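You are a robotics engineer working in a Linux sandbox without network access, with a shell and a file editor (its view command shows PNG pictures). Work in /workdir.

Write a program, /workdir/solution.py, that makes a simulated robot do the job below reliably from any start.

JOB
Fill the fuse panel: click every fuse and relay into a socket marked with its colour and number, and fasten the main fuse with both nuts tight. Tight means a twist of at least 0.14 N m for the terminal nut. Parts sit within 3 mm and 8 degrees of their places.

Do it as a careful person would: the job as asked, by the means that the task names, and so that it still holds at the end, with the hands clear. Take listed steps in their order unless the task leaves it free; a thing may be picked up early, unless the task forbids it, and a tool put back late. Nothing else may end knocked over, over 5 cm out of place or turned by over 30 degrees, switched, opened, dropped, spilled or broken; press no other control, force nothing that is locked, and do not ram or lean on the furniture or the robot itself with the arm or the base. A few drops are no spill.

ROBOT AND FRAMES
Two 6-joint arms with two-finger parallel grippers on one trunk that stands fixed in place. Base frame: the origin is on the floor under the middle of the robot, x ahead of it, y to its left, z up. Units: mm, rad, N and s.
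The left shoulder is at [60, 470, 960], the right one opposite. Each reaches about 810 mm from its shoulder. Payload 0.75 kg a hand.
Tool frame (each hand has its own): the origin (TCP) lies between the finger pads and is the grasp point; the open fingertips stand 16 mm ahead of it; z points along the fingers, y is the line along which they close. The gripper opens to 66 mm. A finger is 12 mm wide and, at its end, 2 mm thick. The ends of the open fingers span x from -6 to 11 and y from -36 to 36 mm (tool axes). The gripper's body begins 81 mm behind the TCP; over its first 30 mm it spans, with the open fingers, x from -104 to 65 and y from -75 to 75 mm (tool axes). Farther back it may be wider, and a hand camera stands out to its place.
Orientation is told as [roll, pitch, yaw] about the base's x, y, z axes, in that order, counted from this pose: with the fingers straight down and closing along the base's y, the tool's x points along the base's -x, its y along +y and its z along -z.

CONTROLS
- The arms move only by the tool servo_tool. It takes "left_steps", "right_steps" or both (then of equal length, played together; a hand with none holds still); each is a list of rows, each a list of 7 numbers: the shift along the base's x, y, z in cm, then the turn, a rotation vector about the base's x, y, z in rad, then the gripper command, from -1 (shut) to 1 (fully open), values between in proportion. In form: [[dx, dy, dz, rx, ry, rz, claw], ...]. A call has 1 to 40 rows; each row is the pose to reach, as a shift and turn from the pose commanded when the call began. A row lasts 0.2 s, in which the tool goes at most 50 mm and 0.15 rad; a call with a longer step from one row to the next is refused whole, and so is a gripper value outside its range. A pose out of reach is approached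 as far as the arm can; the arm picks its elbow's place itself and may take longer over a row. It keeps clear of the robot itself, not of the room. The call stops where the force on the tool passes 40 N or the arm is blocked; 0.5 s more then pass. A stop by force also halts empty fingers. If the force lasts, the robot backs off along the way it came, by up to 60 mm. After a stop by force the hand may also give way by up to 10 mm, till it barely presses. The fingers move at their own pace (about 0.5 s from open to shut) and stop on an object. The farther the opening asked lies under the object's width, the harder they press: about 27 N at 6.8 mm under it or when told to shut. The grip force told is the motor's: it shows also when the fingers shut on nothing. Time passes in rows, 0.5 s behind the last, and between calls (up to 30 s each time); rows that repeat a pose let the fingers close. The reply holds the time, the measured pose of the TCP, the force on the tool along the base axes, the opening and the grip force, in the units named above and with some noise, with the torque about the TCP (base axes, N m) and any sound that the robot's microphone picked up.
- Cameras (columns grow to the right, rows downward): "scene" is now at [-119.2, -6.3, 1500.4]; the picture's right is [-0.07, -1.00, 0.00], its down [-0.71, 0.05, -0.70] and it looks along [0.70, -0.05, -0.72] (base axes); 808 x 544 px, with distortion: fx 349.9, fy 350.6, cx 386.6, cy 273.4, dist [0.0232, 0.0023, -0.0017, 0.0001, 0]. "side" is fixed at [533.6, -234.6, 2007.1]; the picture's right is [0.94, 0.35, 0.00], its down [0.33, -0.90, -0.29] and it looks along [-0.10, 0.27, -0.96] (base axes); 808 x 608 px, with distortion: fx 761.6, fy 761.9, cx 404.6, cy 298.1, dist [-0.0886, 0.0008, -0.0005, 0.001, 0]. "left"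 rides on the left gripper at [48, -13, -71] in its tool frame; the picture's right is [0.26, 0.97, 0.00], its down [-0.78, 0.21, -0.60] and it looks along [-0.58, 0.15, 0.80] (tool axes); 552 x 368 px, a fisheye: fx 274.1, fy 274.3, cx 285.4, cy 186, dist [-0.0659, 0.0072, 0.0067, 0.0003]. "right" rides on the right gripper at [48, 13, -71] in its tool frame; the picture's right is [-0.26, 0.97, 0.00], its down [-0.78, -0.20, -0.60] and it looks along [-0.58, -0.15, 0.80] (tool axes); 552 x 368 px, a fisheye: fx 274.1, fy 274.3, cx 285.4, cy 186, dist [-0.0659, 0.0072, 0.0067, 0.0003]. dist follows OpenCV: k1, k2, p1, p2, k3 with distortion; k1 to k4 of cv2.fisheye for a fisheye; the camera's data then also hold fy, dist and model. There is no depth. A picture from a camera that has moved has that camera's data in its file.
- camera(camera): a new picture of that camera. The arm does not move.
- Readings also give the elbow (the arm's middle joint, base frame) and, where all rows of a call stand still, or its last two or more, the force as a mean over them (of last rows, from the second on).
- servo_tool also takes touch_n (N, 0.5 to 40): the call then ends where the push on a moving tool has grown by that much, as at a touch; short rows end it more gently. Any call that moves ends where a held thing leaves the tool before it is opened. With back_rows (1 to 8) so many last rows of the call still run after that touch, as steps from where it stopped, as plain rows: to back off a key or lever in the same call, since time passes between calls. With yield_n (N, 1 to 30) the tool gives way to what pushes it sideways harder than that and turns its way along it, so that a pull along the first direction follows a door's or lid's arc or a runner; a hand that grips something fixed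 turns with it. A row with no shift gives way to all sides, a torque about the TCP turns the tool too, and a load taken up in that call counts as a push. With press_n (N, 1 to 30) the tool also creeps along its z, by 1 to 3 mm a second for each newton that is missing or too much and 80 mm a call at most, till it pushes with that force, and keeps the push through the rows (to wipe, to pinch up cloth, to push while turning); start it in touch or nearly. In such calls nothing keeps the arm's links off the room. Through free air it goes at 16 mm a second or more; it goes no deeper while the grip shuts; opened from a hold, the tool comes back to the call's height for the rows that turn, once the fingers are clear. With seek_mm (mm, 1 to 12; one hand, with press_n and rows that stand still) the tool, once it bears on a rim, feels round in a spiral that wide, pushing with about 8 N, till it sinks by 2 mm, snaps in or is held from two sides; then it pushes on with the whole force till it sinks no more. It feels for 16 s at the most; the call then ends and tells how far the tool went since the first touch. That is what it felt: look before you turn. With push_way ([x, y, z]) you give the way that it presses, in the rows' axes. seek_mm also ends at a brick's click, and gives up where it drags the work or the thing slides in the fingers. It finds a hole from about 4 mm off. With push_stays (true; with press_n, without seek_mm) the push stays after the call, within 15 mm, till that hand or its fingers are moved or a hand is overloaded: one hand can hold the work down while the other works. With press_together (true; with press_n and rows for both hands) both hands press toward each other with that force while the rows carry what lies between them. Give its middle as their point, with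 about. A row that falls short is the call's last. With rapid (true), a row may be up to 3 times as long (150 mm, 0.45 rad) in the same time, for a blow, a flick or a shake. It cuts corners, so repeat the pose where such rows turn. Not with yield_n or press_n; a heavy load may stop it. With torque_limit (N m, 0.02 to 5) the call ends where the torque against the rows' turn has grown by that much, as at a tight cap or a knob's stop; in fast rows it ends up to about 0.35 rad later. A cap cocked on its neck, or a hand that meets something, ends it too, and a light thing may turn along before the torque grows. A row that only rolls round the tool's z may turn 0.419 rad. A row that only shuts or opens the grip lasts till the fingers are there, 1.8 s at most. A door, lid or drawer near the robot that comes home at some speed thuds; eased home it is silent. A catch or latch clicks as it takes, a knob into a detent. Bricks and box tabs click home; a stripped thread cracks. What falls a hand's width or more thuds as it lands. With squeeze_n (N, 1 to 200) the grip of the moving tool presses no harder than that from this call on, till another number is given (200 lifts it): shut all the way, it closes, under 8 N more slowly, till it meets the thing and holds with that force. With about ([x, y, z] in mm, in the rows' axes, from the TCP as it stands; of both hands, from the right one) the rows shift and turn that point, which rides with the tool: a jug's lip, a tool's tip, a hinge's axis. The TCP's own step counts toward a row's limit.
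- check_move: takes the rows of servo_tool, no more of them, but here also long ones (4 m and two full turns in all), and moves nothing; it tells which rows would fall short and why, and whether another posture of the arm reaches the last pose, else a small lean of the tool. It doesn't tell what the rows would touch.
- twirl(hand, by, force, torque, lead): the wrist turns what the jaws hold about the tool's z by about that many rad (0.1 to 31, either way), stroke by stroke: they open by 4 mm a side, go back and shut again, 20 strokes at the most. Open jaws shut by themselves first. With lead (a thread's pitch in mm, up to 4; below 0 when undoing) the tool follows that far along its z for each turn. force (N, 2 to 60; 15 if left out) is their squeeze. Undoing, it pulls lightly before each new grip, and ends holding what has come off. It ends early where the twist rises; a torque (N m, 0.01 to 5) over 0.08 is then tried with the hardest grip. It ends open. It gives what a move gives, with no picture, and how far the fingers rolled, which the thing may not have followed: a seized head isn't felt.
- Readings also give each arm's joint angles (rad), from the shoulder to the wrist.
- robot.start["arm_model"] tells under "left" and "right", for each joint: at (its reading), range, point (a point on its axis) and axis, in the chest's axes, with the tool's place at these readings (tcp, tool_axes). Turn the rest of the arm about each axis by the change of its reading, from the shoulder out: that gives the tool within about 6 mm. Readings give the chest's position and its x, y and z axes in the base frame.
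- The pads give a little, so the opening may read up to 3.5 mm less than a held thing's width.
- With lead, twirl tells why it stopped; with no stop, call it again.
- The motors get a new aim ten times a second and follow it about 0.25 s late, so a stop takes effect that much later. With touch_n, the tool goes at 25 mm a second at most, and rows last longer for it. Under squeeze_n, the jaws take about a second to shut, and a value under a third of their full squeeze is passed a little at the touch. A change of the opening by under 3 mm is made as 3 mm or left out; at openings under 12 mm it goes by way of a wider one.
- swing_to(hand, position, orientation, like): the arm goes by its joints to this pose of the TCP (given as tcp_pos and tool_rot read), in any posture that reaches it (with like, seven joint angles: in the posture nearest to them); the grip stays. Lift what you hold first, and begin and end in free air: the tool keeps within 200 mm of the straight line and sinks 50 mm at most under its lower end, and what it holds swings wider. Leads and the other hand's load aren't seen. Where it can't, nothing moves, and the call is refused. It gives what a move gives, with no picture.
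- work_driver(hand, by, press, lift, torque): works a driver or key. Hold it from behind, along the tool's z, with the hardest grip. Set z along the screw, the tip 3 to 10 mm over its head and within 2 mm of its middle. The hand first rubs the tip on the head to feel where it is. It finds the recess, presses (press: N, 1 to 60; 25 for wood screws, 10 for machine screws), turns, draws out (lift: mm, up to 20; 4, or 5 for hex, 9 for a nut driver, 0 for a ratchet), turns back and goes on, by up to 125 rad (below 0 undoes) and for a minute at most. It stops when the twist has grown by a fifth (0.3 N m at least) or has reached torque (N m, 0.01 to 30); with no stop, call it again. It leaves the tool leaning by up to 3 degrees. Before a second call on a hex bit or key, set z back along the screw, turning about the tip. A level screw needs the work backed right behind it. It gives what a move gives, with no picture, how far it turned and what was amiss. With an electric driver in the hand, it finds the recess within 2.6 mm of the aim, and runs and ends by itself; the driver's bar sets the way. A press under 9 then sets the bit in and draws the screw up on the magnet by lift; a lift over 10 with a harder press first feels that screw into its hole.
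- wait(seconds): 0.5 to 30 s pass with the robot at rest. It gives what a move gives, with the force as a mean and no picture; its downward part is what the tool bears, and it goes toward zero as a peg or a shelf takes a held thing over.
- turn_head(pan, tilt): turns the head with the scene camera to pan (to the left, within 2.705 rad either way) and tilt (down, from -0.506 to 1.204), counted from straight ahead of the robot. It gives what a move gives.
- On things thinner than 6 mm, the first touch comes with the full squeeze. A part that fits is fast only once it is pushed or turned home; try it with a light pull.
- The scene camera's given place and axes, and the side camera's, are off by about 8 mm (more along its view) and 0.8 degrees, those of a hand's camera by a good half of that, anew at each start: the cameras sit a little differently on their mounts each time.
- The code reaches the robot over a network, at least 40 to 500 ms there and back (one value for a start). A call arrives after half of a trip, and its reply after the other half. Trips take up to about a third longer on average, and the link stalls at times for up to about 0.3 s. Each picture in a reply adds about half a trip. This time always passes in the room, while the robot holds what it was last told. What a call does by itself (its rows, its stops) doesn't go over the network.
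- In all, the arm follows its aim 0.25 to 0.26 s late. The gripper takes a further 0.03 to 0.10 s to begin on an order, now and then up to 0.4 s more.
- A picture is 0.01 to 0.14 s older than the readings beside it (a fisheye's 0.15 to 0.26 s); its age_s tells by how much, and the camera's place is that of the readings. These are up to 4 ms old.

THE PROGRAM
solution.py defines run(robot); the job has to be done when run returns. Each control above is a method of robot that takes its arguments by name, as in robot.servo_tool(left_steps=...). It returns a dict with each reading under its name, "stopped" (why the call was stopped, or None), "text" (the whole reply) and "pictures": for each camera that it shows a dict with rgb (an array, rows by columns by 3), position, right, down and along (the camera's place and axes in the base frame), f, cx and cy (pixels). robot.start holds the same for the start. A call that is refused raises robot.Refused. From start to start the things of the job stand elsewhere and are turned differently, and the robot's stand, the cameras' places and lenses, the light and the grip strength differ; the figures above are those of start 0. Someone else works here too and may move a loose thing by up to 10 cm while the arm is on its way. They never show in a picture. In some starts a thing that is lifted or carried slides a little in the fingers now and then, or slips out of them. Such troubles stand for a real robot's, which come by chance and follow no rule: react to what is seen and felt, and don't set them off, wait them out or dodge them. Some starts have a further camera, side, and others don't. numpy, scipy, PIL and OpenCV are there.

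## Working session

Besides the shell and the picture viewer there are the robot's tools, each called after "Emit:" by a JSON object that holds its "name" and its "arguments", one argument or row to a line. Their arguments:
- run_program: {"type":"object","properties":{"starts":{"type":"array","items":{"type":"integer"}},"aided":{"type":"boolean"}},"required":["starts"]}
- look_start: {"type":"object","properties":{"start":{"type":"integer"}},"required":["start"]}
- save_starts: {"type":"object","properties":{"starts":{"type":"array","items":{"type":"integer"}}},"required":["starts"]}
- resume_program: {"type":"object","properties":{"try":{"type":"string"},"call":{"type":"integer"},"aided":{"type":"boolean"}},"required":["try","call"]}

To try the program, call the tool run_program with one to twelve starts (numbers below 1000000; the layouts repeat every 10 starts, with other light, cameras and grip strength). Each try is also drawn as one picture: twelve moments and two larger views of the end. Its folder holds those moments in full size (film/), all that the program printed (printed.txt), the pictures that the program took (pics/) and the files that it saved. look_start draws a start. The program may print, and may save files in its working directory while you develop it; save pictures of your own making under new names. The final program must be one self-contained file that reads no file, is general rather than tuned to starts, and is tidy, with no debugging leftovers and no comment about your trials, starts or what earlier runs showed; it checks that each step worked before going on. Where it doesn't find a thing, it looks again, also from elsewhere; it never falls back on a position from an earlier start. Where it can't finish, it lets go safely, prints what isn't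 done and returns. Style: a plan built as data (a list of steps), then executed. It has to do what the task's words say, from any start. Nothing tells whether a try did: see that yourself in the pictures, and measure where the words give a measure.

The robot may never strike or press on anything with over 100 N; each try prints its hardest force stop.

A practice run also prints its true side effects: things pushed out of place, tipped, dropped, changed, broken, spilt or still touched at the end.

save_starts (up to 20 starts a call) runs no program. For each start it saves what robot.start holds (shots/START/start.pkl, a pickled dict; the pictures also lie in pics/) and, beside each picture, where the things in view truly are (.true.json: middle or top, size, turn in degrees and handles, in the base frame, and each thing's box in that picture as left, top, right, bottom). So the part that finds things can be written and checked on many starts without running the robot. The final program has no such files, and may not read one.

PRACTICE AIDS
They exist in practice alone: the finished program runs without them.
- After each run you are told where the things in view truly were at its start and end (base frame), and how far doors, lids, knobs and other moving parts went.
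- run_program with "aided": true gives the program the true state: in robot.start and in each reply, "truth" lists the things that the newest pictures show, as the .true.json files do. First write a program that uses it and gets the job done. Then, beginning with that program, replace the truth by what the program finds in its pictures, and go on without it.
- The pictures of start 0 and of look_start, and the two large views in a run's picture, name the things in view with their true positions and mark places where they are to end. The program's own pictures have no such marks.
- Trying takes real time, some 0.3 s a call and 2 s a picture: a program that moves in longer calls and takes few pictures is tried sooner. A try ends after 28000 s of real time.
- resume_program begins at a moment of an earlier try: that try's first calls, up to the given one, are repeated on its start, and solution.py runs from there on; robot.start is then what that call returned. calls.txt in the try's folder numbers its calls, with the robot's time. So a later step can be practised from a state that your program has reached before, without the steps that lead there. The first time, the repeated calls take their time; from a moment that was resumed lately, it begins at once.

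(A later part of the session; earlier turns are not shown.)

```bash
cd /workdir && cat src/a_geo.py src/b_model.py src/c_view.py
```

```text
import itertools

import cv2
import numpy as np
from scipy import ndimage
from scipy.optimize import least_squares
from scipy.spatial.transform import Rotation

# ----------------------------------------------------------------------------------------------
# Geometry. Poses are 4 x 4 matrices. "World" is the panel's frame: its origin is the middle of
# the panel's top, x runs from the blade row to the relay row, z is up. Units: mm, rad, N.
# ----------------------------------------------------------------------------------------------

EX, EY, EZ = np.eye(3)
DOWN = np.diag([-1.0, 1.0, -1.0])
norm = np.linalg.norm


def pose(R=None, p=(0, 0, 0)):
    T = np.eye(4)
    if R is not None:
        T[:3, :3] = R
    T[:3, 3] = p
    return T


def poses(R, p):
    T = np.tile(np.eye(4), (len(R), 1, 1))
    T[:, :3, :3], T[:, :3, 3] = R, p
    return T


def shift(*p):
    return pose(None, np.ravel(p))


def inv(T):
    return pose(T[:3, :3].T, -T[:3, :3].T @ T[:3, 3])


def rot(vector):
    return cv2.Rodrigues(np.asarray(vector, float))[0]


def rotvec(R):
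    return Rotation.from_matrix(R[:3, :3]).as_rotvec()


def rx(a):
    return rot((a, 0, 0))


def ry(a):
    return rot((0, a, 0))


def rz(a):
    return rot((0, 0, a))


def apply(T, P):
    return np.asarray(P, float) @ T[:3, :3].T + T[:3, 3]


def apply_each(T, P):
    """The points in each of a stack of poses."""
    return P @ np.swapaxes(T[:, :3, :3], 1, 2) + T[:, None, :3, 3]


def twist(x):
    return pose(rot(x[3:6]), x[:3])


def untwist(T):
    return np.r_[T[:3, 3], rotvec(T)]


def adjoint(T):
    """Takes a small motion (shift, turn) from a frame to the frame that this one has the pose T in."""
    R = T[:3, :3]
    return np.block([[R, np.cross(T[:3, 3], R.T).T], [0 * R, R]])


def blend(A, B, t):
    return pose(A[:3, :3] @ rot(t * rotvec(A[:3, :3].T @ B[:3, :3])), A[:3, 3] * (1 - t) + B[:3, 3] * t)


def unit(v):
    return np.asarray(v, float) / (norm(v, axis=-1, keepdims=True) + 1e-12)


def wrap(a, period=2 * np.pi):
    return (a + period / 2) % period - period / 2


def heading(v):
    return np.arctan2(v[1], v[0])


def nearest_rotation(M):
    u, _, vt = np.linalg.svd(np.asarray(M, float))
    return u @ vt


def leaning(azimuth, lean, camera_low=True):
    """Tool axes for fingers that point down, tipped by `lean` so that the wrist lies toward `azimuth`."""
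    return rz(azimuth + np.pi) @ ry(-lean) @ rz(0 if camera_low else np.pi) @ DOWN


class Trouble(Exception):
    """A step did not come off; the text says what was seen or felt."""


# ----------------------------------------------------------------------------------------------
# Dimensions of the panel, the parts and the gripper.
# ----------------------------------------------------------------------------------------------

BENCH = -30.0
HOLDER_TOP = -11.0
PANEL_SIZE = (168.0, 248.0)
# The two wooden holders: size of the top, and middles of the slots in it.
HOLDERS = (((208.5, 112.0), [(x, y) for x in (35.8, -20.2, -76.2) for y in (40, 0, -40) if (x, y) != (35.8, -40)]),
           ((205.5, 131.6), []))

# Size of each body. A part's own frame has its origin under the middle of the body, as it is fitted.
BODY = {"blade": (29.0, 9.0, 21.5), "cartridge": (15.0, 12.0, 28.0), "relay": (26.0, 22.0, 24.0),
        "main": (17.0, 25.0, 14.0), "nut": (18.0, 18.0, 14.0)}
PINS = {"blade": 12.5, "cartridge": 0.0, "relay": 12.0, "main": 0.0, "nut": 0.0}
SUNK = {"cartridge": 14.0, "relay": 12.0}        # how deep they stand in the tray
POCKET = {"blade": 7.0, "cartridge": 11.0, "relay": 3.0}

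# Kind, socket middle and label middle.
SOCKETS = ([("blade", (-47.6, 105.25 - 29 * i), (-72.0, 105.3 - 29 * i)) for i in range(8)]
           + [("cartridge", (7.25, 107.7 - 29 * i), (-11.2, 107.7 - 29 * i)) for i in range(5)]
           + [("relay", (59.15, 84.7 - 54 * i), (36.17, 84.65 - 54 * i)) for i in range(4)])
LABELS = [(*label, 15.1, 24.1) for _, _, label in SOCKETS] + [(-14.7, -73.0, 9.1, 44.1)]
STUDS = np.array([(5.1, -48.1), (5.1, -98.1)])
STUD_TOP, COLLAR_TOP = 20.0, 4.0

# Sections of a finger along the tool's z: z, x from, x to, y from, y to (y outward from the tip's face).
FINGER = np.array([(16, -2.5, 7.5, 0.0, 1.7), (-20, -15.7, 15.0, 3.7, 17.3), (-40, -23.0, 20.0, 5.8, 25.0),
                   (-47, -26.0, 29.0, 6.0, 27.0), (-60, -29.0, 31.0, 6.0, 28.0), (-81, -21.0, 23.0, 6.0, 28.0)])
FINGERTIP = np.array([2.5, 0.0, 16.0])
FULL_OPENING = 66.0


def lines(spec):
    """Turns (from, to, outward, count) into an array of (point, tangent, outward) along edges."""
    out = []
    for a, b, outward, count in spec:
        a, b = np.array(a, float), np.array(b, float)
        out += [[a + (b - a) * (i + 0.5) / count, unit(b - a), outward] for i in range(count)]
    return np.array(out, float).reshape(-1, 3, 3)


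def moved(T, edges):
    return np.stack([apply(T, edges[:, 0]), edges[:, 1] @ T[:3, :3].T, edges[:, 2] @ T[:3, :3].T], 1)


def rectangle(x, y, length, width, sign=1):
    spec = []
    for s in (-1, 1):
        u, v = x + s * length / 2, y + s * width / 2
        spec.append(((u, y - 0.4 * width, 0), (u, y + 0.4 * width, 0), (s * sign, 0, 0), max(2, round(width / 4))))
        spec.append(((x - 0.4 * length, v, 0), (x + 0.4 * length, v, 0), (0, s * sign, 0), max(2, round(length / 4))))
    return lines(spec)


def circle(x, y, z, radius, count):
    """Edge points of a level circle; a negative radius makes it a hole."""
    a = np.arange(count) * 2 * np.pi / count
    out = np.c_[np.cos(a), np.sin(a), 0 * a]
    return np.stack([(x, y, z) + radius * out, np.cross(EZ, out), out], 1)


LABEL_EDGES = np.concatenate([rectangle(*label) for label in LABELS])
SOCKET_EDGES = [rectangle(*middle, BODY[kind][0] + 0.55, BODY[kind][1] + 0.55, -1) for kind, middle, _ in SOCKETS]


def finger_edges(opening):
    """The straight edges of both fingers that outline them for the hand's camera."""
    spec = []
    for s in (-1, 1):
        y = s * (opening / 2 + 0.05)
        near, far = np.array([7.43, y, 16.0]), np.array([-2.41, y, 16.0])
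        outer = near + s * 1.6 * EY
        back, front = np.array([-0.366, s * 0.104, -1]), np.array([0.205, s * 0.433, -1])
        spec += [(far + 2 * back, far + 50 * back, (0, -s, 0), 14),
                 (outer + 2 * front, outer + 30 * front, (0, s, 0.3), 12),
                 (near - 2 * EX, far + 1.5 * EX, (0, -s, 0), 6)]
    return lines(spec)


def finger_points(opening, heights, across=2):
    """Points on the outline of the fingers: array of (finger, height, point, xyz)."""
    x0, x1, y0, y1 = (np.interp(-heights, -FINGER[:, 0], FINGER[:, k])[:, None] for k in range(1, 5))
    t = np.linspace(0, 1, across)
    u, v = np.r_[t, t, 0, 1], np.r_[0 * t, 0 * t + 1, 0.5, 0.5]
    x, y = x0 + (x1 - x0) * u, opening / 2 + y0 + (y1 - y0) * v
    return np.array([np.stack([x, s * y, heights[:, None] + 0 * x], -1) for s in (-1, 1)])


# ----------------------------------------------------------------------------------------------
# Pictures, and fitting of edge models to them.
# ----------------------------------------------------------------------------------------------

def sample(image, uv):
    """The image at these pixels; NaN outside it."""
    count = uv.size // 2
    rows = np.zeros((count // 256 + 1, 256, 2), np.float32)
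    rows.reshape(-1, 2)[:count] = uv.reshape(-1, 2)
    values = cv2.remap(image, rows, None, cv2.INTER_LINEAR, borderValue=(np.nan,) * 4)
    return values.reshape((-1,) + image.shape[2:])[:count].reshape(uv.shape[:-1] + image.shape[2:])


class View:
    """One picture with its lens. `given` is the camera's pose as told, `T` takes world points to its axes."""

    def __init__(self, picture):
        self.rgb = np.asarray(picture["rgb"], np.float32)
        axes = np.array([picture["right"], picture["down"], picture["along"]], float).T
        self.given = pose(nearest_rotation(axes), picture["position"])
        self.f = np.array([picture["f"], picture.get("fy", picture["f"])], float)
        self.c = np.array([picture["cx"], picture["cy"]], float)
        self.k = np.r_[np.asarray(picture.get("dist", ()), float), np.zeros(5)]
        self.fisheye = picture.get("model") == "fisheye"
        self.T = inv(self.given)
        self.neutral, self.likeness = None, {}
        self.hidden = np.zeros(self.rgb.shape[:2], bool)
        if self.fisheye:
            rows, columns = np.indices(self.hidden.shape)
            self.hidden = np.hypot(columns - self.c[0], rows - self.c[1]) > 0.99 * self.f[0]

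    @property
    def eye(self):
        return inv(self.T)[:3, 3]

    def project(self, P):
        """Pixels of points in the camera's axes."""
        x, y, z, k = P[..., 0], P[..., 1], P[..., 2], self.k
        if self.fisheye:
            r = np.hypot(x, y) + 1e-9
            angle = np.arctan2(r, z)
            t = np.minimum(angle * angle, 2.5)
            gain = angle * (1 + t * (k[0] + t * (k[1] + t * (k[2] + t * k[3])))) / r
            u, v = gain * x, gain * y
        else:
            x, y = x / np.maximum(z, 1), y / np.maximum(z, 1)
            r2 = np.minimum(x * x + y * y, 4.0)
            gain = 1 + r2 * (k[0] + r2 * (k[1] + r2 * k[4]))
            u = x * gain + 2 * k[2] * x * y + k[3] * (r2 + 2 * x * x)
            v = y * gain + k[2] * (r2 + 2 * y * y) + 2 * k[3] * x * y
        return np.stack([u, v], -1) * self.f + self.c

    def pixels(self, P):
        return self.project(apply(self.T, P))

    def ray(self, column, row):
        """World direction in which a fisheye's pixel looks."""
        d = (np.stack([column, row], -1) - self.c) / self.f
        angles = np.linspace(0, 1.4, 50)
        radii = (self.project(np.c_[np.sin(angles), 0 * angles, np.cos(angles)])[:, 0] - self.c[0]) / self.f[0]
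        angle = np.interp(norm(d, axis=-1), radii, angles)[..., None]
        return np.concatenate([unit(d) * np.sin(angle), np.cos(angle)], -1) @ self.T[:3, :3]

    def cover(self, corners, grow=2):
        """Mask of the convex body with these corners (camera's axes)."""
        t = np.linspace(0, 0.5, 3)[:, None, None, None]
        points = (corners[None, :, None] * t + corners[None, None] * (1 - t)).reshape(-1, 3)
        mask = np.zeros(self.hidden.shape, np.uint8)
        hull = cv2.convexHull(self.project(points).round().astype(np.int32))
        cv2.fillConvexPoly(mask, hull, 1)
        if grow:
            cv2.polylines(mask, [hull], True, 1, 2 * grow + 1)
        return mask > 0

    def feature(self, values, blur=0.6, hide=None):
        """A smoothed feature image with NaN where something is in the way."""
        image = cv2.GaussianBlur(values, (0, 0), blur)
        image[self.hidden if hide is None else self.hidden | hide] = np.nan
        return image

    def grey(self, blur=0.6, hide=None):
        return self.feature(np.sqrt(self.rgb.mean(2) + 8), blur, hide)

    def colour(self, blur=0.6, hide=None):
        return self.feature(np.sqrt(self.rgb + 8), blur, hide)


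def ground(xs, ys, z):
    x, y = np.meshgrid(xs, ys, indexing="ij")
    return np.stack([x, y, np.full(x.shape, float(z))], -1)


def normals(view, T, edges):
    """Pixels of the edge points and their outward normals in the picture."""
    P = apply(T, edges[:, 0])
    at = view.project(P)
    along = view.project(P + 0.1 * edges[:, 1] @ T[:3, :3].T) - at
    out = view.project(P + 0.1 * edges[:, 2] @ T[:3, :3].T) - at
    n = unit(along[:, ::-1] * (1, -1))
    return at, n * np.where((n * out).sum(1) < 0, -1, 1)[:, None]


def find_steps(image, at, n, reach):
    """Offset and height of the clearest step along each normal: a fall in a one-channel image, else any change."""
    s = np.arange(-reach - 1, reach + 1.01, 0.5)
    values = sample(image, at[:, None] + n[:, None] * s[None, :, None])
    step = values[:, :-2] - values[:, 2:]
    if step.ndim == 3:
        step = norm(step, axis=2) / np.sqrt(step.shape[2])
    seen = np.isfinite(step).all(1)
    step = np.nan_to_num(step)
    inner = step[:, 1:-1]
    peak = (inner >= step[:, :-2]) & (inner >= step[:, 2:])
    i = (inner * peak * np.exp(-0.5 * (s[2:-2] / reach) ** 2)).argmax(1) + 1
    k = np.arange(len(i))
    low, top, high = step[k, i - 1], step[k, i], step[k, i + 1]
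    offset = s[1:-1][i] + 0.5 * np.clip(0.5 * (low - high) / np.minimum(low - 2 * top + high, -1e-6), -1, 1)
    return offset, np.where(seen, top * peak[k, i - 1], np.nan)


class Fit:
    """Result of `align`: correction X, its information matrix, and how many edge points bear it out."""

    def __init__(self, X, information, good, seen):
        self.X, self.information, self.good, self.seen = X, information, good, seen
        self.support = good / max(seen, 1)


def align(sights, sigma, X=None, reaches=(4, 2.5, 1.5, 1.5), floor=0.35):
    """Finds the small motion X that lays models on pictures. A sight is (view, image, T, edges), seen at T @ X."""
    X = np.eye(4) if X is None else X
    prior = np.diag(np.r_[1 / np.asarray(sigma, float) ** 2, 1 / 0.25 ** 2])
    swell = 0.0
    for reach in reaches:
        found, seen = [], 0
        for view, image, T, edges in sights:
            at, n = normals(view, T @ X, edges)
            offset, height = find_steps(image, at, n, reach)
            ok = np.nan_to_num(height) > floor
            seen += np.isfinite(height).sum()
            found.append((view, T, edges[ok, 0], (at + n * offset[:, None])[ok], n[ok], height[ok]))
        for _ in range(3):
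            rows, misses, weights = [], [], []
            for view, T, P, target, n, height in found:
                Q = apply(T @ X, P)
                at = view.project(Q)
                G = np.stack([((view.project(Q + 0.01 * d) - at) * n).sum(1) / 0.01 for d in (T @ X)[:3, :3].T], 1)
                rows.append(np.c_[G, np.cross(P, G), np.ones(len(P))])
                misses.append(((at - target) * n).sum(1) + swell)
                weights.append(np.minimum(1, height / (3 * floor)))
            J, miss = np.concatenate(rows), np.concatenate(misses)
            w = np.concatenate(weights) / (1 + (4 * miss / reach) ** 2) / 0.45 ** 2
            H = J.T @ (J * w[:, None])
            step = -np.linalg.solve(H + prior, J.T @ (w * miss) + prior @ np.r_[untwist(X), swell])
            X, swell = X @ twist(step), swell + step[6]
    information = H[:6, :6] - np.outer(H[:6, 6], H[:6, 6]) / (H[6, 6] + prior[6, 6])
    return Fit(X, information, int((np.abs(miss) < 0.8).sum()), int(seen))


def search(sights, sigma, seed=0, gap=2.0, cap=2.5, first=2500):
    """Wide search for the motion that gives most contrast across the edges; a start for `align`."""
    rng = np.random.default_rng(seed)
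    sigma = np.asarray(sigma, float)
    outward = [normals(view, T, edges)[1] for view, _, T, edges in sights]
    best, spread = np.zeros(6), np.eye(6)
    for turn in range(7):
        tries = best + rng.normal(size=(first if turn == 0 else 400, 6)) @ spread.T
        tries[0] = best
        R = Rotation.from_rotvec(tries[:, 3:] * sigma[3:]).as_matrix()
        score = -0.5 * cap * (tries ** 2).sum(1)
        for (view, image, T, edges), n in zip(sights, outward):
            at = view.project(apply(T, edges[:, 0] @ R.transpose(0, 2, 1) + (tries[:, :3] * sigma[:3])[:, None]))
            half = n * gap * (1.3 - 0.1 * turn)
            step = sample(image, at - half) - sample(image, at + half)
            if step.ndim == 3:
                step = norm(step, axis=2) / np.sqrt(step.shape[2])
            score += np.nan_to_num(np.clip(step, -cap, cap), nan=0.2 * cap).sum(1)
        top = tries[np.argsort(-score)[:20]]
        best = top[0]
        spread = np.linalg.cholesky(0.7 * (top - best).T @ (top - best) / len(top) + 0.1 * spread @ spread.T)
    return twist(best * sigma)
```

```bash
cd /workdir && cat src/d_arm.py src/e_panel.py src/f_room.py
```

```text
# ----------------------------------------------------------------------------------------------
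# One arm: kinematics, self-calibration, and moves that make up for sag and friction.
# ----------------------------------------------------------------------------------------------

JOINTS = [0, 1, 3, 4, 5, 6]
MAX_REACH = 592.0


class Kinematics:
    """Waist, shoulder, elbow and a roll-pitch-roll wrist; all angles are zero with the arm straight up."""

    def __init__(self, model, chest):
        points, tip = np.array(model["point"])[JOINTS] + chest, np.array(model["tcp"]) + chest
        self.shoulder = points[1]
        self.links = norm(np.diff([points[1], points[2], points[4], tip], axis=0), axis=1)
        q = self.inverse(pose(nearest_rotation(np.array(model["tool_axes"]).T), tip))
        sign = np.sign((self.jacobian(q)[3:].T * np.array(model["axis"])[JOINTS]).sum(1))
        zero = np.array(model["at"])[JOINTS] - sign * q
        self.limits = np.sort((np.array(model["range"])[JOINTS] - zero[:, None]) * sign[:, None], 1)

    def chain(self, q):
        R, p, axes, points = np.eye(3), self.shoulder, [], []
        for angle, axis, length in zip(q, (EZ, EY, EY, EZ, EY, EZ), (0, self.links[0], 0, self.links[1], 0, self.links[2])):
            axes.append(R @ axis)
            points.append(p)
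            R = R @ rot(axis * angle)
            p = p + R[:, 2] * length
        return pose(R, p), np.array(axes), np.array(points)

    def forward(self, q):
        return self.chain(q)[0]

    def jacobian(self, q):
        T, axes, points = self.chain(q)
        return np.vstack([np.cross(axes, T[:3, 3] - points).T, axes.T])

    def wrist(self, T):
        return T[..., :3, 3] - T[..., :3, 2] * self.links[2] - self.shoulder

    def inverse(self, T):
        """Joint angles for a pose, or for each of a stack of poses."""
        (x, y, z), (a, b) = np.moveaxis(self.wrist(T), -1, 0), self.links[:2]
        waist = np.arctan2(y, x)
        elbow = np.arccos(np.clip((x * x + y * y + z * z - a * a - b * b) / (2 * a * b), -1, 1))
        lift = np.arctan2(np.hypot(x, y), z) - np.arctan2(b * np.sin(elbow), a + b * np.cos(elbow))
        forearm = Rotation.from_euler("ZY", np.stack([waist, lift + elbow], -1)).as_matrix()
        M = np.swapaxes(forearm, -1, -2) @ T[..., :3, :3]
        return np.stack([waist, lift, elbow, np.arctan2(M[..., 1, 2], M[..., 0, 2]),
                         np.arccos(np.clip(M[..., 2, 2], -1, 1)), np.arctan2(M[..., 2, 1], -M[..., 2, 0])], -1)

    def reach(self, q):
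        a, b = self.links[:2]
        return np.sqrt(a * a + b * b + 2 * a * b * np.cos(np.maximum(q[..., 2], 0)))

    def weight(self, q):
        """Rough torque of the arm's own weight on each joint, N m."""
        T, axes, points = self.chain(q)
        masses = ((2, (points[1] + points[2]) / 2, 0.8), (3, (points[2] + points[4]) / 2, 0.75),
                  (6, apply(T, (-15, 0, -115)), 0.9))
        torque = np.zeros(6)
        for carried_by, middle, mass in masses:
            torque[:carried_by] += (axes * np.cross(middle - points, -9.81e-3 * mass * EZ)).sum(1)[:carried_by]
        return torque


class Arm:
    def __init__(self, robot, side):
        self.robot, self.side = robot, side
        self.sign = 1 if side == "left" else -1
        start = robot.start
        self.kin = Kinematics(start["arm_model"][side], np.array(start["chest position"]))
        self.note(start)
        self.given_mount = inv(self.read) @ View(start["pictures"][side]).given
        self.command, self.claw = self.read, 1.0
        self.rest = pose(DOWN, (380, 500 * self.sign, 1020))
        self.base = np.eye(4)               # the panel in the robot's base frame, as this arm has it
        self.offsets = np.zeros(6)          # true joint angles less those that are read
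        self.hand = np.eye(4)               # the true tool frame in that of the arm's model
        self.mount = self.given_mount       # the camera in the tool's frame
        self.local = np.eye(4)              # what the latest picture adds to the calibration
        self.sightings, self.finger_fit = [], None
        self.lags = []
        self.sag = np.array([0, 0.002, 0.004, 0.01, 0.01, 0.01])
        self.band = np.array([0.004, 0.013, 0.008, 0.003, 0.003, 0.005])
        self.bias = np.zeros(6)

    # -- readings

    def note(self, reply):
        self.reply = reply
        R = Rotation.from_euler("xyz", reply[self.side + "_tool_rot"]).as_matrix() @ DOWN
        self.read = pose(R, reply[self.side + "_tcp_pos"])
        self.opening = reply[self.side + "_opening"]
        self.force = np.array(reply.get(self.side + "_mean force", reply[self.side + "_contact_force"]), float)

    @property
    def q(self):
        return self.kin.inverse(self.read)

    @property
    def shoulder(self):
        return apply(inv(self.base), self.kin.shoulder)

    def tool_at(self, q):
        return inv(self.base) @ self.kin.forward(q + self.offsets) @ self.hand @ self.local

    @property
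    def tool(self):
        return self.tool_at(self.q)

    def joints_for(self, T):
        return self.kin.inverse(self.base @ T @ inv(self.hand @ self.local)) - self.offsets

    def slack(self, T):
        """How far a pose lies inside the arm's reach and joint ranges, in mm or their like."""
        q = self.joints_for(T)
        stretch = np.maximum(self.kin.reach(q), norm(self.kin.wrist(self.base @ T), axis=-1) - 4)
        ranges = np.minimum(q - self.kin.limits[:, 0], self.kin.limits[:, 1] - q).min(-1) - 0.08
        return np.min([MAX_REACH - stretch, 150 * ranges, 150 * (q[..., 4] - 0.3), stretch - 230], 0)

    # -- pictures

    def look(self):
        view = View(self.robot.camera(camera=self.side)["pictures"][self.side])
        self.read = view.given @ inv(self.given_mount)
        view.q, view.opening, view.bare = self.q, self.opening, view.hidden
        self.locate(view)
        return view

    def locate(self, view):
        """Gives a picture its pose in the world and masks the fingers in it."""
        view.tool = self.tool_at(view.q)
        view.T = inv(view.tool @ self.mount)
        view.hidden = view.bare.copy()
        for finger in apply(inv(self.mount), finger_points(view.opening, FINGER[:, 0])[:, :, :4]):
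            for a, b in zip(finger, finger[1:]):
                view.hidden |= view.cover(np.r_[a, b])

    def calibrate(self, base_guess):
        """Panel pose, joint offsets, hand and camera mount from all sightings of the panel and of the fingers."""
        prior = 1 / np.r_[40, 40, 30, 0.004, 0.004, 0.15, [0.035] * 6, [1.3] * 3, [0.004] * 3, [5.0] * 3, [0.008] * 3]
        self.local, one = np.eye(4), np.eye(6)
        for _ in range(6):
            now = np.r_[untwist(inv(base_guess) @ self.base), self.offsets, untwist(self.hand),
                        untwist(self.mount @ inv(self.given_mount))]
            blocks = []
            for q, camera, root in self.sightings:
                tool, J = self.tool_at(q), self.kin.jacobian(q + self.offsets)
                J = np.kron(np.eye(2), (self.base @ tool)[:3, :3].T) @ J
                blocks.append(root @ np.c_[-adjoint(inv(tool)), J, one, one, untwist(inv(tool) @ camera @ inv(self.mount))])
            if self.finger_fit:
                seen, root = self.finger_fit
                blocks.append(root @ np.c_[np.zeros((6, 18)), one, untwist(seen @ inv(self.mount))])
            rows = np.concatenate([block / (1 + block[:, -1] @ block[:, -1] / 12) ** 0.25 for block in blocks])
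            step = np.linalg.lstsq(np.r_[rows[:, :-1], np.diag(prior)], np.r_[rows[:, -1], -prior * now], rcond=None)[0]
            self.base, self.offsets = self.base @ twist(step[:6]), self.offsets + step[6:12]
            self.hand, self.mount = self.hand @ twist(step[12:18]), twist(step[18:]) @ self.mount
        return np.sqrt(np.mean(rows[:, -1] ** 2))

    # -- moves

    def play(self, commands, opening=None, **options):
        """Sends commanded poses (base frame) as rows; returns why the arm stopped, or None."""
        if opening is not None:
            self.claw = float(np.clip(2 * opening / FULL_OPENING - 1, -1, 1))
        for first in range(0, len(commands), 40):
            batch = commands[first:first + 40]
            rows = [[*(T[:3, 3] - self.command[:3, 3]) / 10, *rotvec(T[:3, :3] @ self.command[:3, :3].T), self.claw]
                    for T in batch]
            reply = self.robot.servo_tool(**{self.side + "_steps": [[float(v) for v in row] for row in rows]}, **options)
            self.command = batch[-1]
            self.note(reply)
            if reply["stopped"]:
                self.command = self.read
                return reply["stopped"]
        return None

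    def anchor(self):
        """Makes the commanded pose a known one that holds the arm where it is."""
        command = self.kin.forward(self.q + self.lead(self.q, 0))
        angles = Rotation.from_matrix(command[:3, :3] @ DOWN).as_euler("xyz")
        self.note(self.robot.swing_to(hand=self.side, position=command[:3, 3].tolist(), orientation=angles.tolist(),
                                      like=self.reply[self.side + "_joint angles"]))
        self.command = command

    def lead(self, q, way):
        """By how much the command has to lead each joint that moves that way."""
        return self.bias - self.sag * self.kin.weight(q) + self.band * way

    def learn(self, way):
        """Refits sag and friction to the lag of those joints that have just moved a clear way."""
        q = self.q
        self.lags = self.lags[-60:] + [(self.kin.weight(q), way, self.kin.inverse(self.command) - q)]
        weight, ways, lag = (np.array(column) for column in zip(*self.lags))
        for j in range(6):
            use = ways[:, j] != 0
            A = np.c_[np.ones(use.sum()), -weight[use, j], ways[use, j]] / 0.003
            prior = np.diag([1 / 0.004, 1 / (0.003 if j < 3 else 0.02), 1 / 0.003])
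            guess = prior @ (0, 0.002, (0.004, 0.013, 0.008, 0.003, 0.003, 0.005)[j])
            fit = np.linalg.lstsq(np.r_[A, prior], np.r_[lag[use, j] / 0.003, guess], rcond=None)[0]
            self.bias[j], self.sag[j], self.band[j] = fit[0], fit[1], max(fit[2], 0.001)

    def follow(self, path, speed, opening=None):
        """Runs through joint angles (as read) at `speed` mm a row, leading each joint by its sag and friction."""
        path = np.array([self.q] + list(path))
        tools = [self.kin.forward(q) for q in path]
        cost = [max(norm(B[:3, 3] - A[:3, 3]) / speed, norm(rotvec(inv(A) @ B)) / min(0.13, speed / 200), 1e-6)
                for A, B in zip(tools, tools[1:])]
        along = np.r_[0, np.cumsum(cost)]
        marks = np.linspace(0, along[-1], int(np.ceil(along[-1])) + 1)[1:]
        if along[-1] > 1.5:
            marks = np.r_[marks[:-1], along[-1] - 0.3, along[-1]]
        lag = self.kin.inverse(self.command) - path[0]
        previous, run, commands = path[0], np.zeros(6), []
        for mark in marks:
            q = np.array([np.interp(mark, along, column) for column in path.T])
            run = np.where((q - previous) * run < 0, 0, run) + q - previous
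            lag = lag + self.lead(q, 0) - self.lead(previous, 0)
            lag = lag + np.clip(self.lead(q, np.sign(run)) - lag, -6 * np.abs(q - previous), 6 * np.abs(q - previous))
            commands.append(self.kin.forward(q + lag))
            previous = q
        stopped = self.play(self.spaced(commands), opening)
        if stopped:
            self.anchor()
            raise Trouble(f"the {self.side} arm was stopped: {stopped}")
        return np.sign(run) * (np.abs(run) > 0.03)

    def spaced(self, commands):
        """Adds rows where a step would be longer than allowed."""
        out, last = [], self.command
        for T in commands:
            count = int(np.ceil(max(norm(T[:3, 3] - last[:3, 3]) / 48, norm(rotvec(inv(last) @ T)) / 0.145, 1e-9)))
            out += [blend(last, T, (i + 1) / count) for i in range(count)]
            last = T
        return out

    def line(self, A, B):
        count = int(max(norm(B[:3, 3] - A[:3, 3]) / 12, norm(rotvec(inv(A) @ B)) / 0.08)) + 1
        return [self.joints_for(blend(A, B, (i + 1) / count)) for i in range(count)]

    def glide(self, T, speed, opening=None):
        """Moves the tool along a straight line to a world pose."""
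        self.follow(self.line(self.tool, T), speed, opening)

    def arc(self, a, b):
        count = int(np.abs(b - a).max() / 0.03) + 1
        return [a + (b - a) * (i + 1) / count for i in range(count)]

    def grip(self, opening):
        if self.play([self.command] * 2, opening):
            self.anchor()


# ----------------------------------------------------------------------------------------------
# Finding the panel, and calibrating an arm on its labels.
# ----------------------------------------------------------------------------------------------

def find_panel(view):
    """The panel's pose in the base frame from an overview picture, with a score from 0 to 1."""
    step = 2.0
    xs, ys = np.arange(250, 850, step), np.arange(-450, 600, step)
    grey = np.sqrt(view.rgb.max(2) + 8)
    best = (-1.0, None)
    for z in (830, 790, 870):
        top = np.nan_to_num(sample(grey, view.pixels(ground(xs, ys, z))), nan=8.0)
        top = cv2.GaussianBlur(top, (0, 0), 1.0) - cv2.GaussianBlur(top, (0, 0), 9.0)
        for yaw in np.radians(np.arange(-24, 25, 3)):
            P = ground(np.arange(-42, 43) * step, np.arange(-62, 63) * step, 0) @ rz(yaw)
            pattern = np.zeros(P.shape[:2], np.float32)
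            for x, y, length, width in LABELS:
                pattern[(np.abs(P[..., 0] - x) < length / 2) & (np.abs(P[..., 1] - y) < width / 2)] = 1
            pattern = cv2.GaussianBlur(pattern, (0, 0), 1.5) - cv2.GaussianBlur(pattern, (0, 0), 9.0)
            scores = cv2.matchTemplate(top, pattern, cv2.TM_CCOEFF_NORMED)
            i, j = np.unravel_index(scores.argmax(), scores.shape)
            score = scores[i, j] - 0.08 * (z != 830)
            if score > best[0]:
                best = (score, pose(rz(yaw), (xs[i + 42], ys[j + 62], z)))
    return best


def fit_panel(arm, view, sigma, solids=(), wide=False):
    """Fits the panel to a hand camera's picture; the correction is a motion in the tool's frame."""
    edges = np.concatenate([LABEL_EDGES] + SOCKET_EDGES)
    edges = moved(inv(view.tool), edges[in_sight(view.eye, edges[:, 0], solids, 1.5)])
    T = inv(arm.mount)
    sights = [(view, view.grey(), T, edges)]
    if not wide:
        return align(sights, sigma, reaches=(3, 2, 1.5))
    rough = [(view, view.grey(1.5), T, edges[:len(LABEL_EDGES):2])]
    best = None
    for seed in range(6):
        fit = align(sights, 2 * np.asarray(sigma), search(rough, sigma, seed, first=4000))
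        if best is None or fit.good > best.good:
            best = fit
        if best.support > 0.7:
            break
    return best


def root_of(information, sigma):
    """Square root of the information that is left once an error of `sigma` is allowed for."""
    covariance = np.linalg.inv(information + 1e-6 * np.diag(1 / np.square(sigma))) + np.diag(np.square(sigma))
    return np.linalg.cholesky(np.linalg.inv(covariance)).T


def record_sighting(arm, view, fit):
    camera = view.tool @ inv(fit.X) @ arm.mount
    arm.sightings.append((view.q, camera, root_of(fit.information, [0.3] * 3 + [0.0015] * 3)))


def fit_fingers(arm, views):
    """Finds the camera's place on the gripper from the fingers' outline, in pictures with changing background."""
    sights = []
    for opening in sorted({round(view.opening / 10) for view in views}):
        group = [view for view in views if round(view.opening / 10) == opening]
        mean = np.mean([view.rgb.mean(2) for view in group], 0)
        image = -cv2.GaussianBlur(np.sqrt(mean + 8), (0, 0), 0.6)
        sights.append((group[0], image, inv(arm.given_mount), finger_edges(np.mean([view.opening for view in group]))))
    sigma = [5.0] * 3 + [0.008] * 3
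    fit = max((align(sights, sigma, search(sights, sigma, seed, gap=3.0, cap=1.5), floor=0.2) for seed in range(4)),
              key=lambda fit: fit.good)
    arm.finger_fit = (inv(fit.X) @ arm.given_mount, root_of(fit.information, [0.1] * 3 + [0.001] * 3))
    return fit


# ----------------------------------------------------------------------------------------------
# Solids: what hides what, what touches what, and which edges show.
# ----------------------------------------------------------------------------------------------

def box_points(low, high, step):
    """Points along the edges of a box."""
    axes = [np.linspace(a, b, max(2, int(np.ceil((b - a) / step)) + 1)) for a, b in zip(low, high)]
    P = np.stack(np.meshgrid(*axes, indexing="ij"), -1).reshape(-1, 3)
    return P[((P == low) | (P == high)).sum(1) >= 2]


HAND_BODY = np.concatenate(
    [box_points(np.array(low), np.array(high), 26) for low, high in (
        ((42, -26, -92), (66, 0, -66)), ((-25, -78, -115), (25, 78, -81)), ((-40, -40, -200), (40, 40, -115)))]
    + [[(x, y, z) for y in (-22, 0, 22)] for x, z in ((-102, -97), (-112, -119), (-83, -105), (-62, -112))])
FINGER_HEIGHTS = np.array([16.0, 12, 8, 3, -3, -10, -18, -27, -37, -47, -60, -72])


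def hand_points(arm, opening):
    return np.r_[finger_points(opening, FINGER_HEIGHTS, 3).reshape(-1, 3), HAND_BODY * (1, arm.sign, 1)]


class Solid:
    """A box, or an upright cylinder that fills it, between two corners in the frame T."""

    def __init__(self, low, high, is_round=False, T=np.eye(4)):
        low, high = np.array(low, float), np.array(high, float)
        self.T, self.half, self.round = T @ shift((low + high) / 2), (high - low) / 2, is_round

    def at(self, T):
        return Solid(-self.half, self.half, self.round, T @ self.T)

    def local(self, P):
        return (P - self.T[:3, 3]) @ self.T[:3, :3]

    def distance(self, P):
        Q = self.local(P)
        d = np.abs(Q) - self.half
        if self.round:
            d = np.stack([np.hypot(Q[..., 0], Q[..., 1]) - self.half[0], d[..., 2]], -1)
        return np.sqrt((np.maximum(d, 0) ** 2).sum(-1)) + np.minimum(d.max(-1), 0)

    def entry(self, eye, P, grow=0.0):
        """The share of the way from the eye to each point at which the solid is met; infinite if it is not."""
        a, half = self.local(eye), self.half + grow
        d = self.local(P) - a + 1e-9
        ends = (-half - a) / d, (half - a) / d
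        enter, leave = np.minimum(*ends).max(-1), np.maximum(*ends).min(-1)
        if self.round:
            dd = (d[..., :2] ** 2).sum(-1)
            middle = -(d[..., :2] @ a[:2]) / dd
            square = middle ** 2 - (a[:2] @ a[:2] - half[0] ** 2) / dd
            chord = np.sign(square) * np.sqrt(np.abs(square))
            enter, leave = np.maximum(enter, middle - chord), np.minimum(leave, middle + chord)
        return np.where((enter < leave) & (enter > 0), enter, np.inf)

    def points(self, step):
        if not self.round:
            return apply(self.T, box_points(-self.half, self.half, step))
        ring = np.array([(np.cos(a), np.sin(a), z) for a in np.arange(12) * np.pi / 6 for z in (-1, 1)])
        return apply(self.T, ring * self.half)

    def edges(self, eye, step=2.0):
        """The edges and outlines that face the eye."""
        eye, half, spec = self.local(eye), self.half - min(0.25, self.half.min() / 4), []
        if self.round:
            side = np.arccos(min(1, half[0] / norm(eye[:2])))
            for a in heading(eye) + np.array([-side, side]):
                out = np.array([np.cos(a), np.sin(a), 0])
                spec.append(((out - 0.7 * EZ) * half, (out + 0.7 * EZ) * half, out, int(half[2]) + 1))
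            for out, end in itertools.product(circle(0, 0, 0, 1, 28)[:, 0], (-1, 1)):
                p = (out + end * EZ) * half
                if max((eye - p) @ out, end * (eye - p)[2]) > 0:
                    spec.append((p - np.cross(EZ, out), p + np.cross(EZ, out), out + end * EZ, 1))
        else:
            for k, s, t in itertools.product(range(3), (-1, 1), (-1, 1)):
                along, u, v = np.roll(np.eye(3), -k, 0) * [[1], [s], [t]]
                p, length = (u + v) * half, half[k] - 1.2
                if length > 0.5 and max((eye - p) @ u, (eye - p) @ v) > 0:
                    spec.append((p - length * along, p + length * along, u + v, int(2 * length / step) + 1))
        return moved(self.T, lines(spec))


def in_sight(eye, P, solids, grow=-0.6):
    free = np.ones(P.shape[:-1], bool)
    for solid in solids:
        free &= solid.entry(eye, P, grow) > 1
    return free


def shows(view, P, solids, farthest=290.0):
    """Which of the points a picture shows from near and steep enough."""
    ray = P - view.eye
    clear = sample(view.hidden.astype(np.float32), view.pixels(P)) == 0
    return clear & (norm(ray, axis=-1) < farthest) & (unit(ray)[..., 2] < -0.55) & in_sight(view.eye, P, solids)


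def part_edges(kind, eye):
    """The edges of a part that an eye at this place in the part's frame can see."""
    solids = SOLIDS[kind]
    edges = np.concatenate([solid.edges(eye) for solid in solids] + [circle(*hole, 14) for hole in HOLES.get(kind, ())])
    for solid in solids:
        edges = edges[solid.entry(eye, edges[:, 0], -0.4) > 1]
    return edges


SOLIDS = {
    "blade": [Solid((-14.5, -4.5, 0), (14.5, 4.5, 22)), Solid((-12, -1, -12), (-4, 1, 0)), Solid((4, -1, -12), (12, 1, 0))],
    "cartridge": [Solid((-7.5, -6, 0), (7.5, 6, 28))],
    "relay": [Solid((-13, -11, 0), (13, 11, 24)), Solid((-9, -6, -12), (9, -4, 0)), Solid((-9, 4, -12), (9, 6, 0))],
    "main": [Solid((-12.5, -8.5, 0), (12.5, 8.5, 14)), Solid((-34, -8, 0), (-12.5, 8, 1.5)), Solid((12.5, -8, 0), (34, 8, 1.5))],
    "nut": [Solid((-10, -10, 6.5), (10, 10, 17), True), Solid((-5.5, -5.5, 0), (5.5, 5.5, 6.5), True)],
}
HOLES = {"main": [(-25, 0, 1.5, -3.3), (25, 0, 1.5, -3.3)], "nut": [(0, 0, 17, -3.2)]}
```

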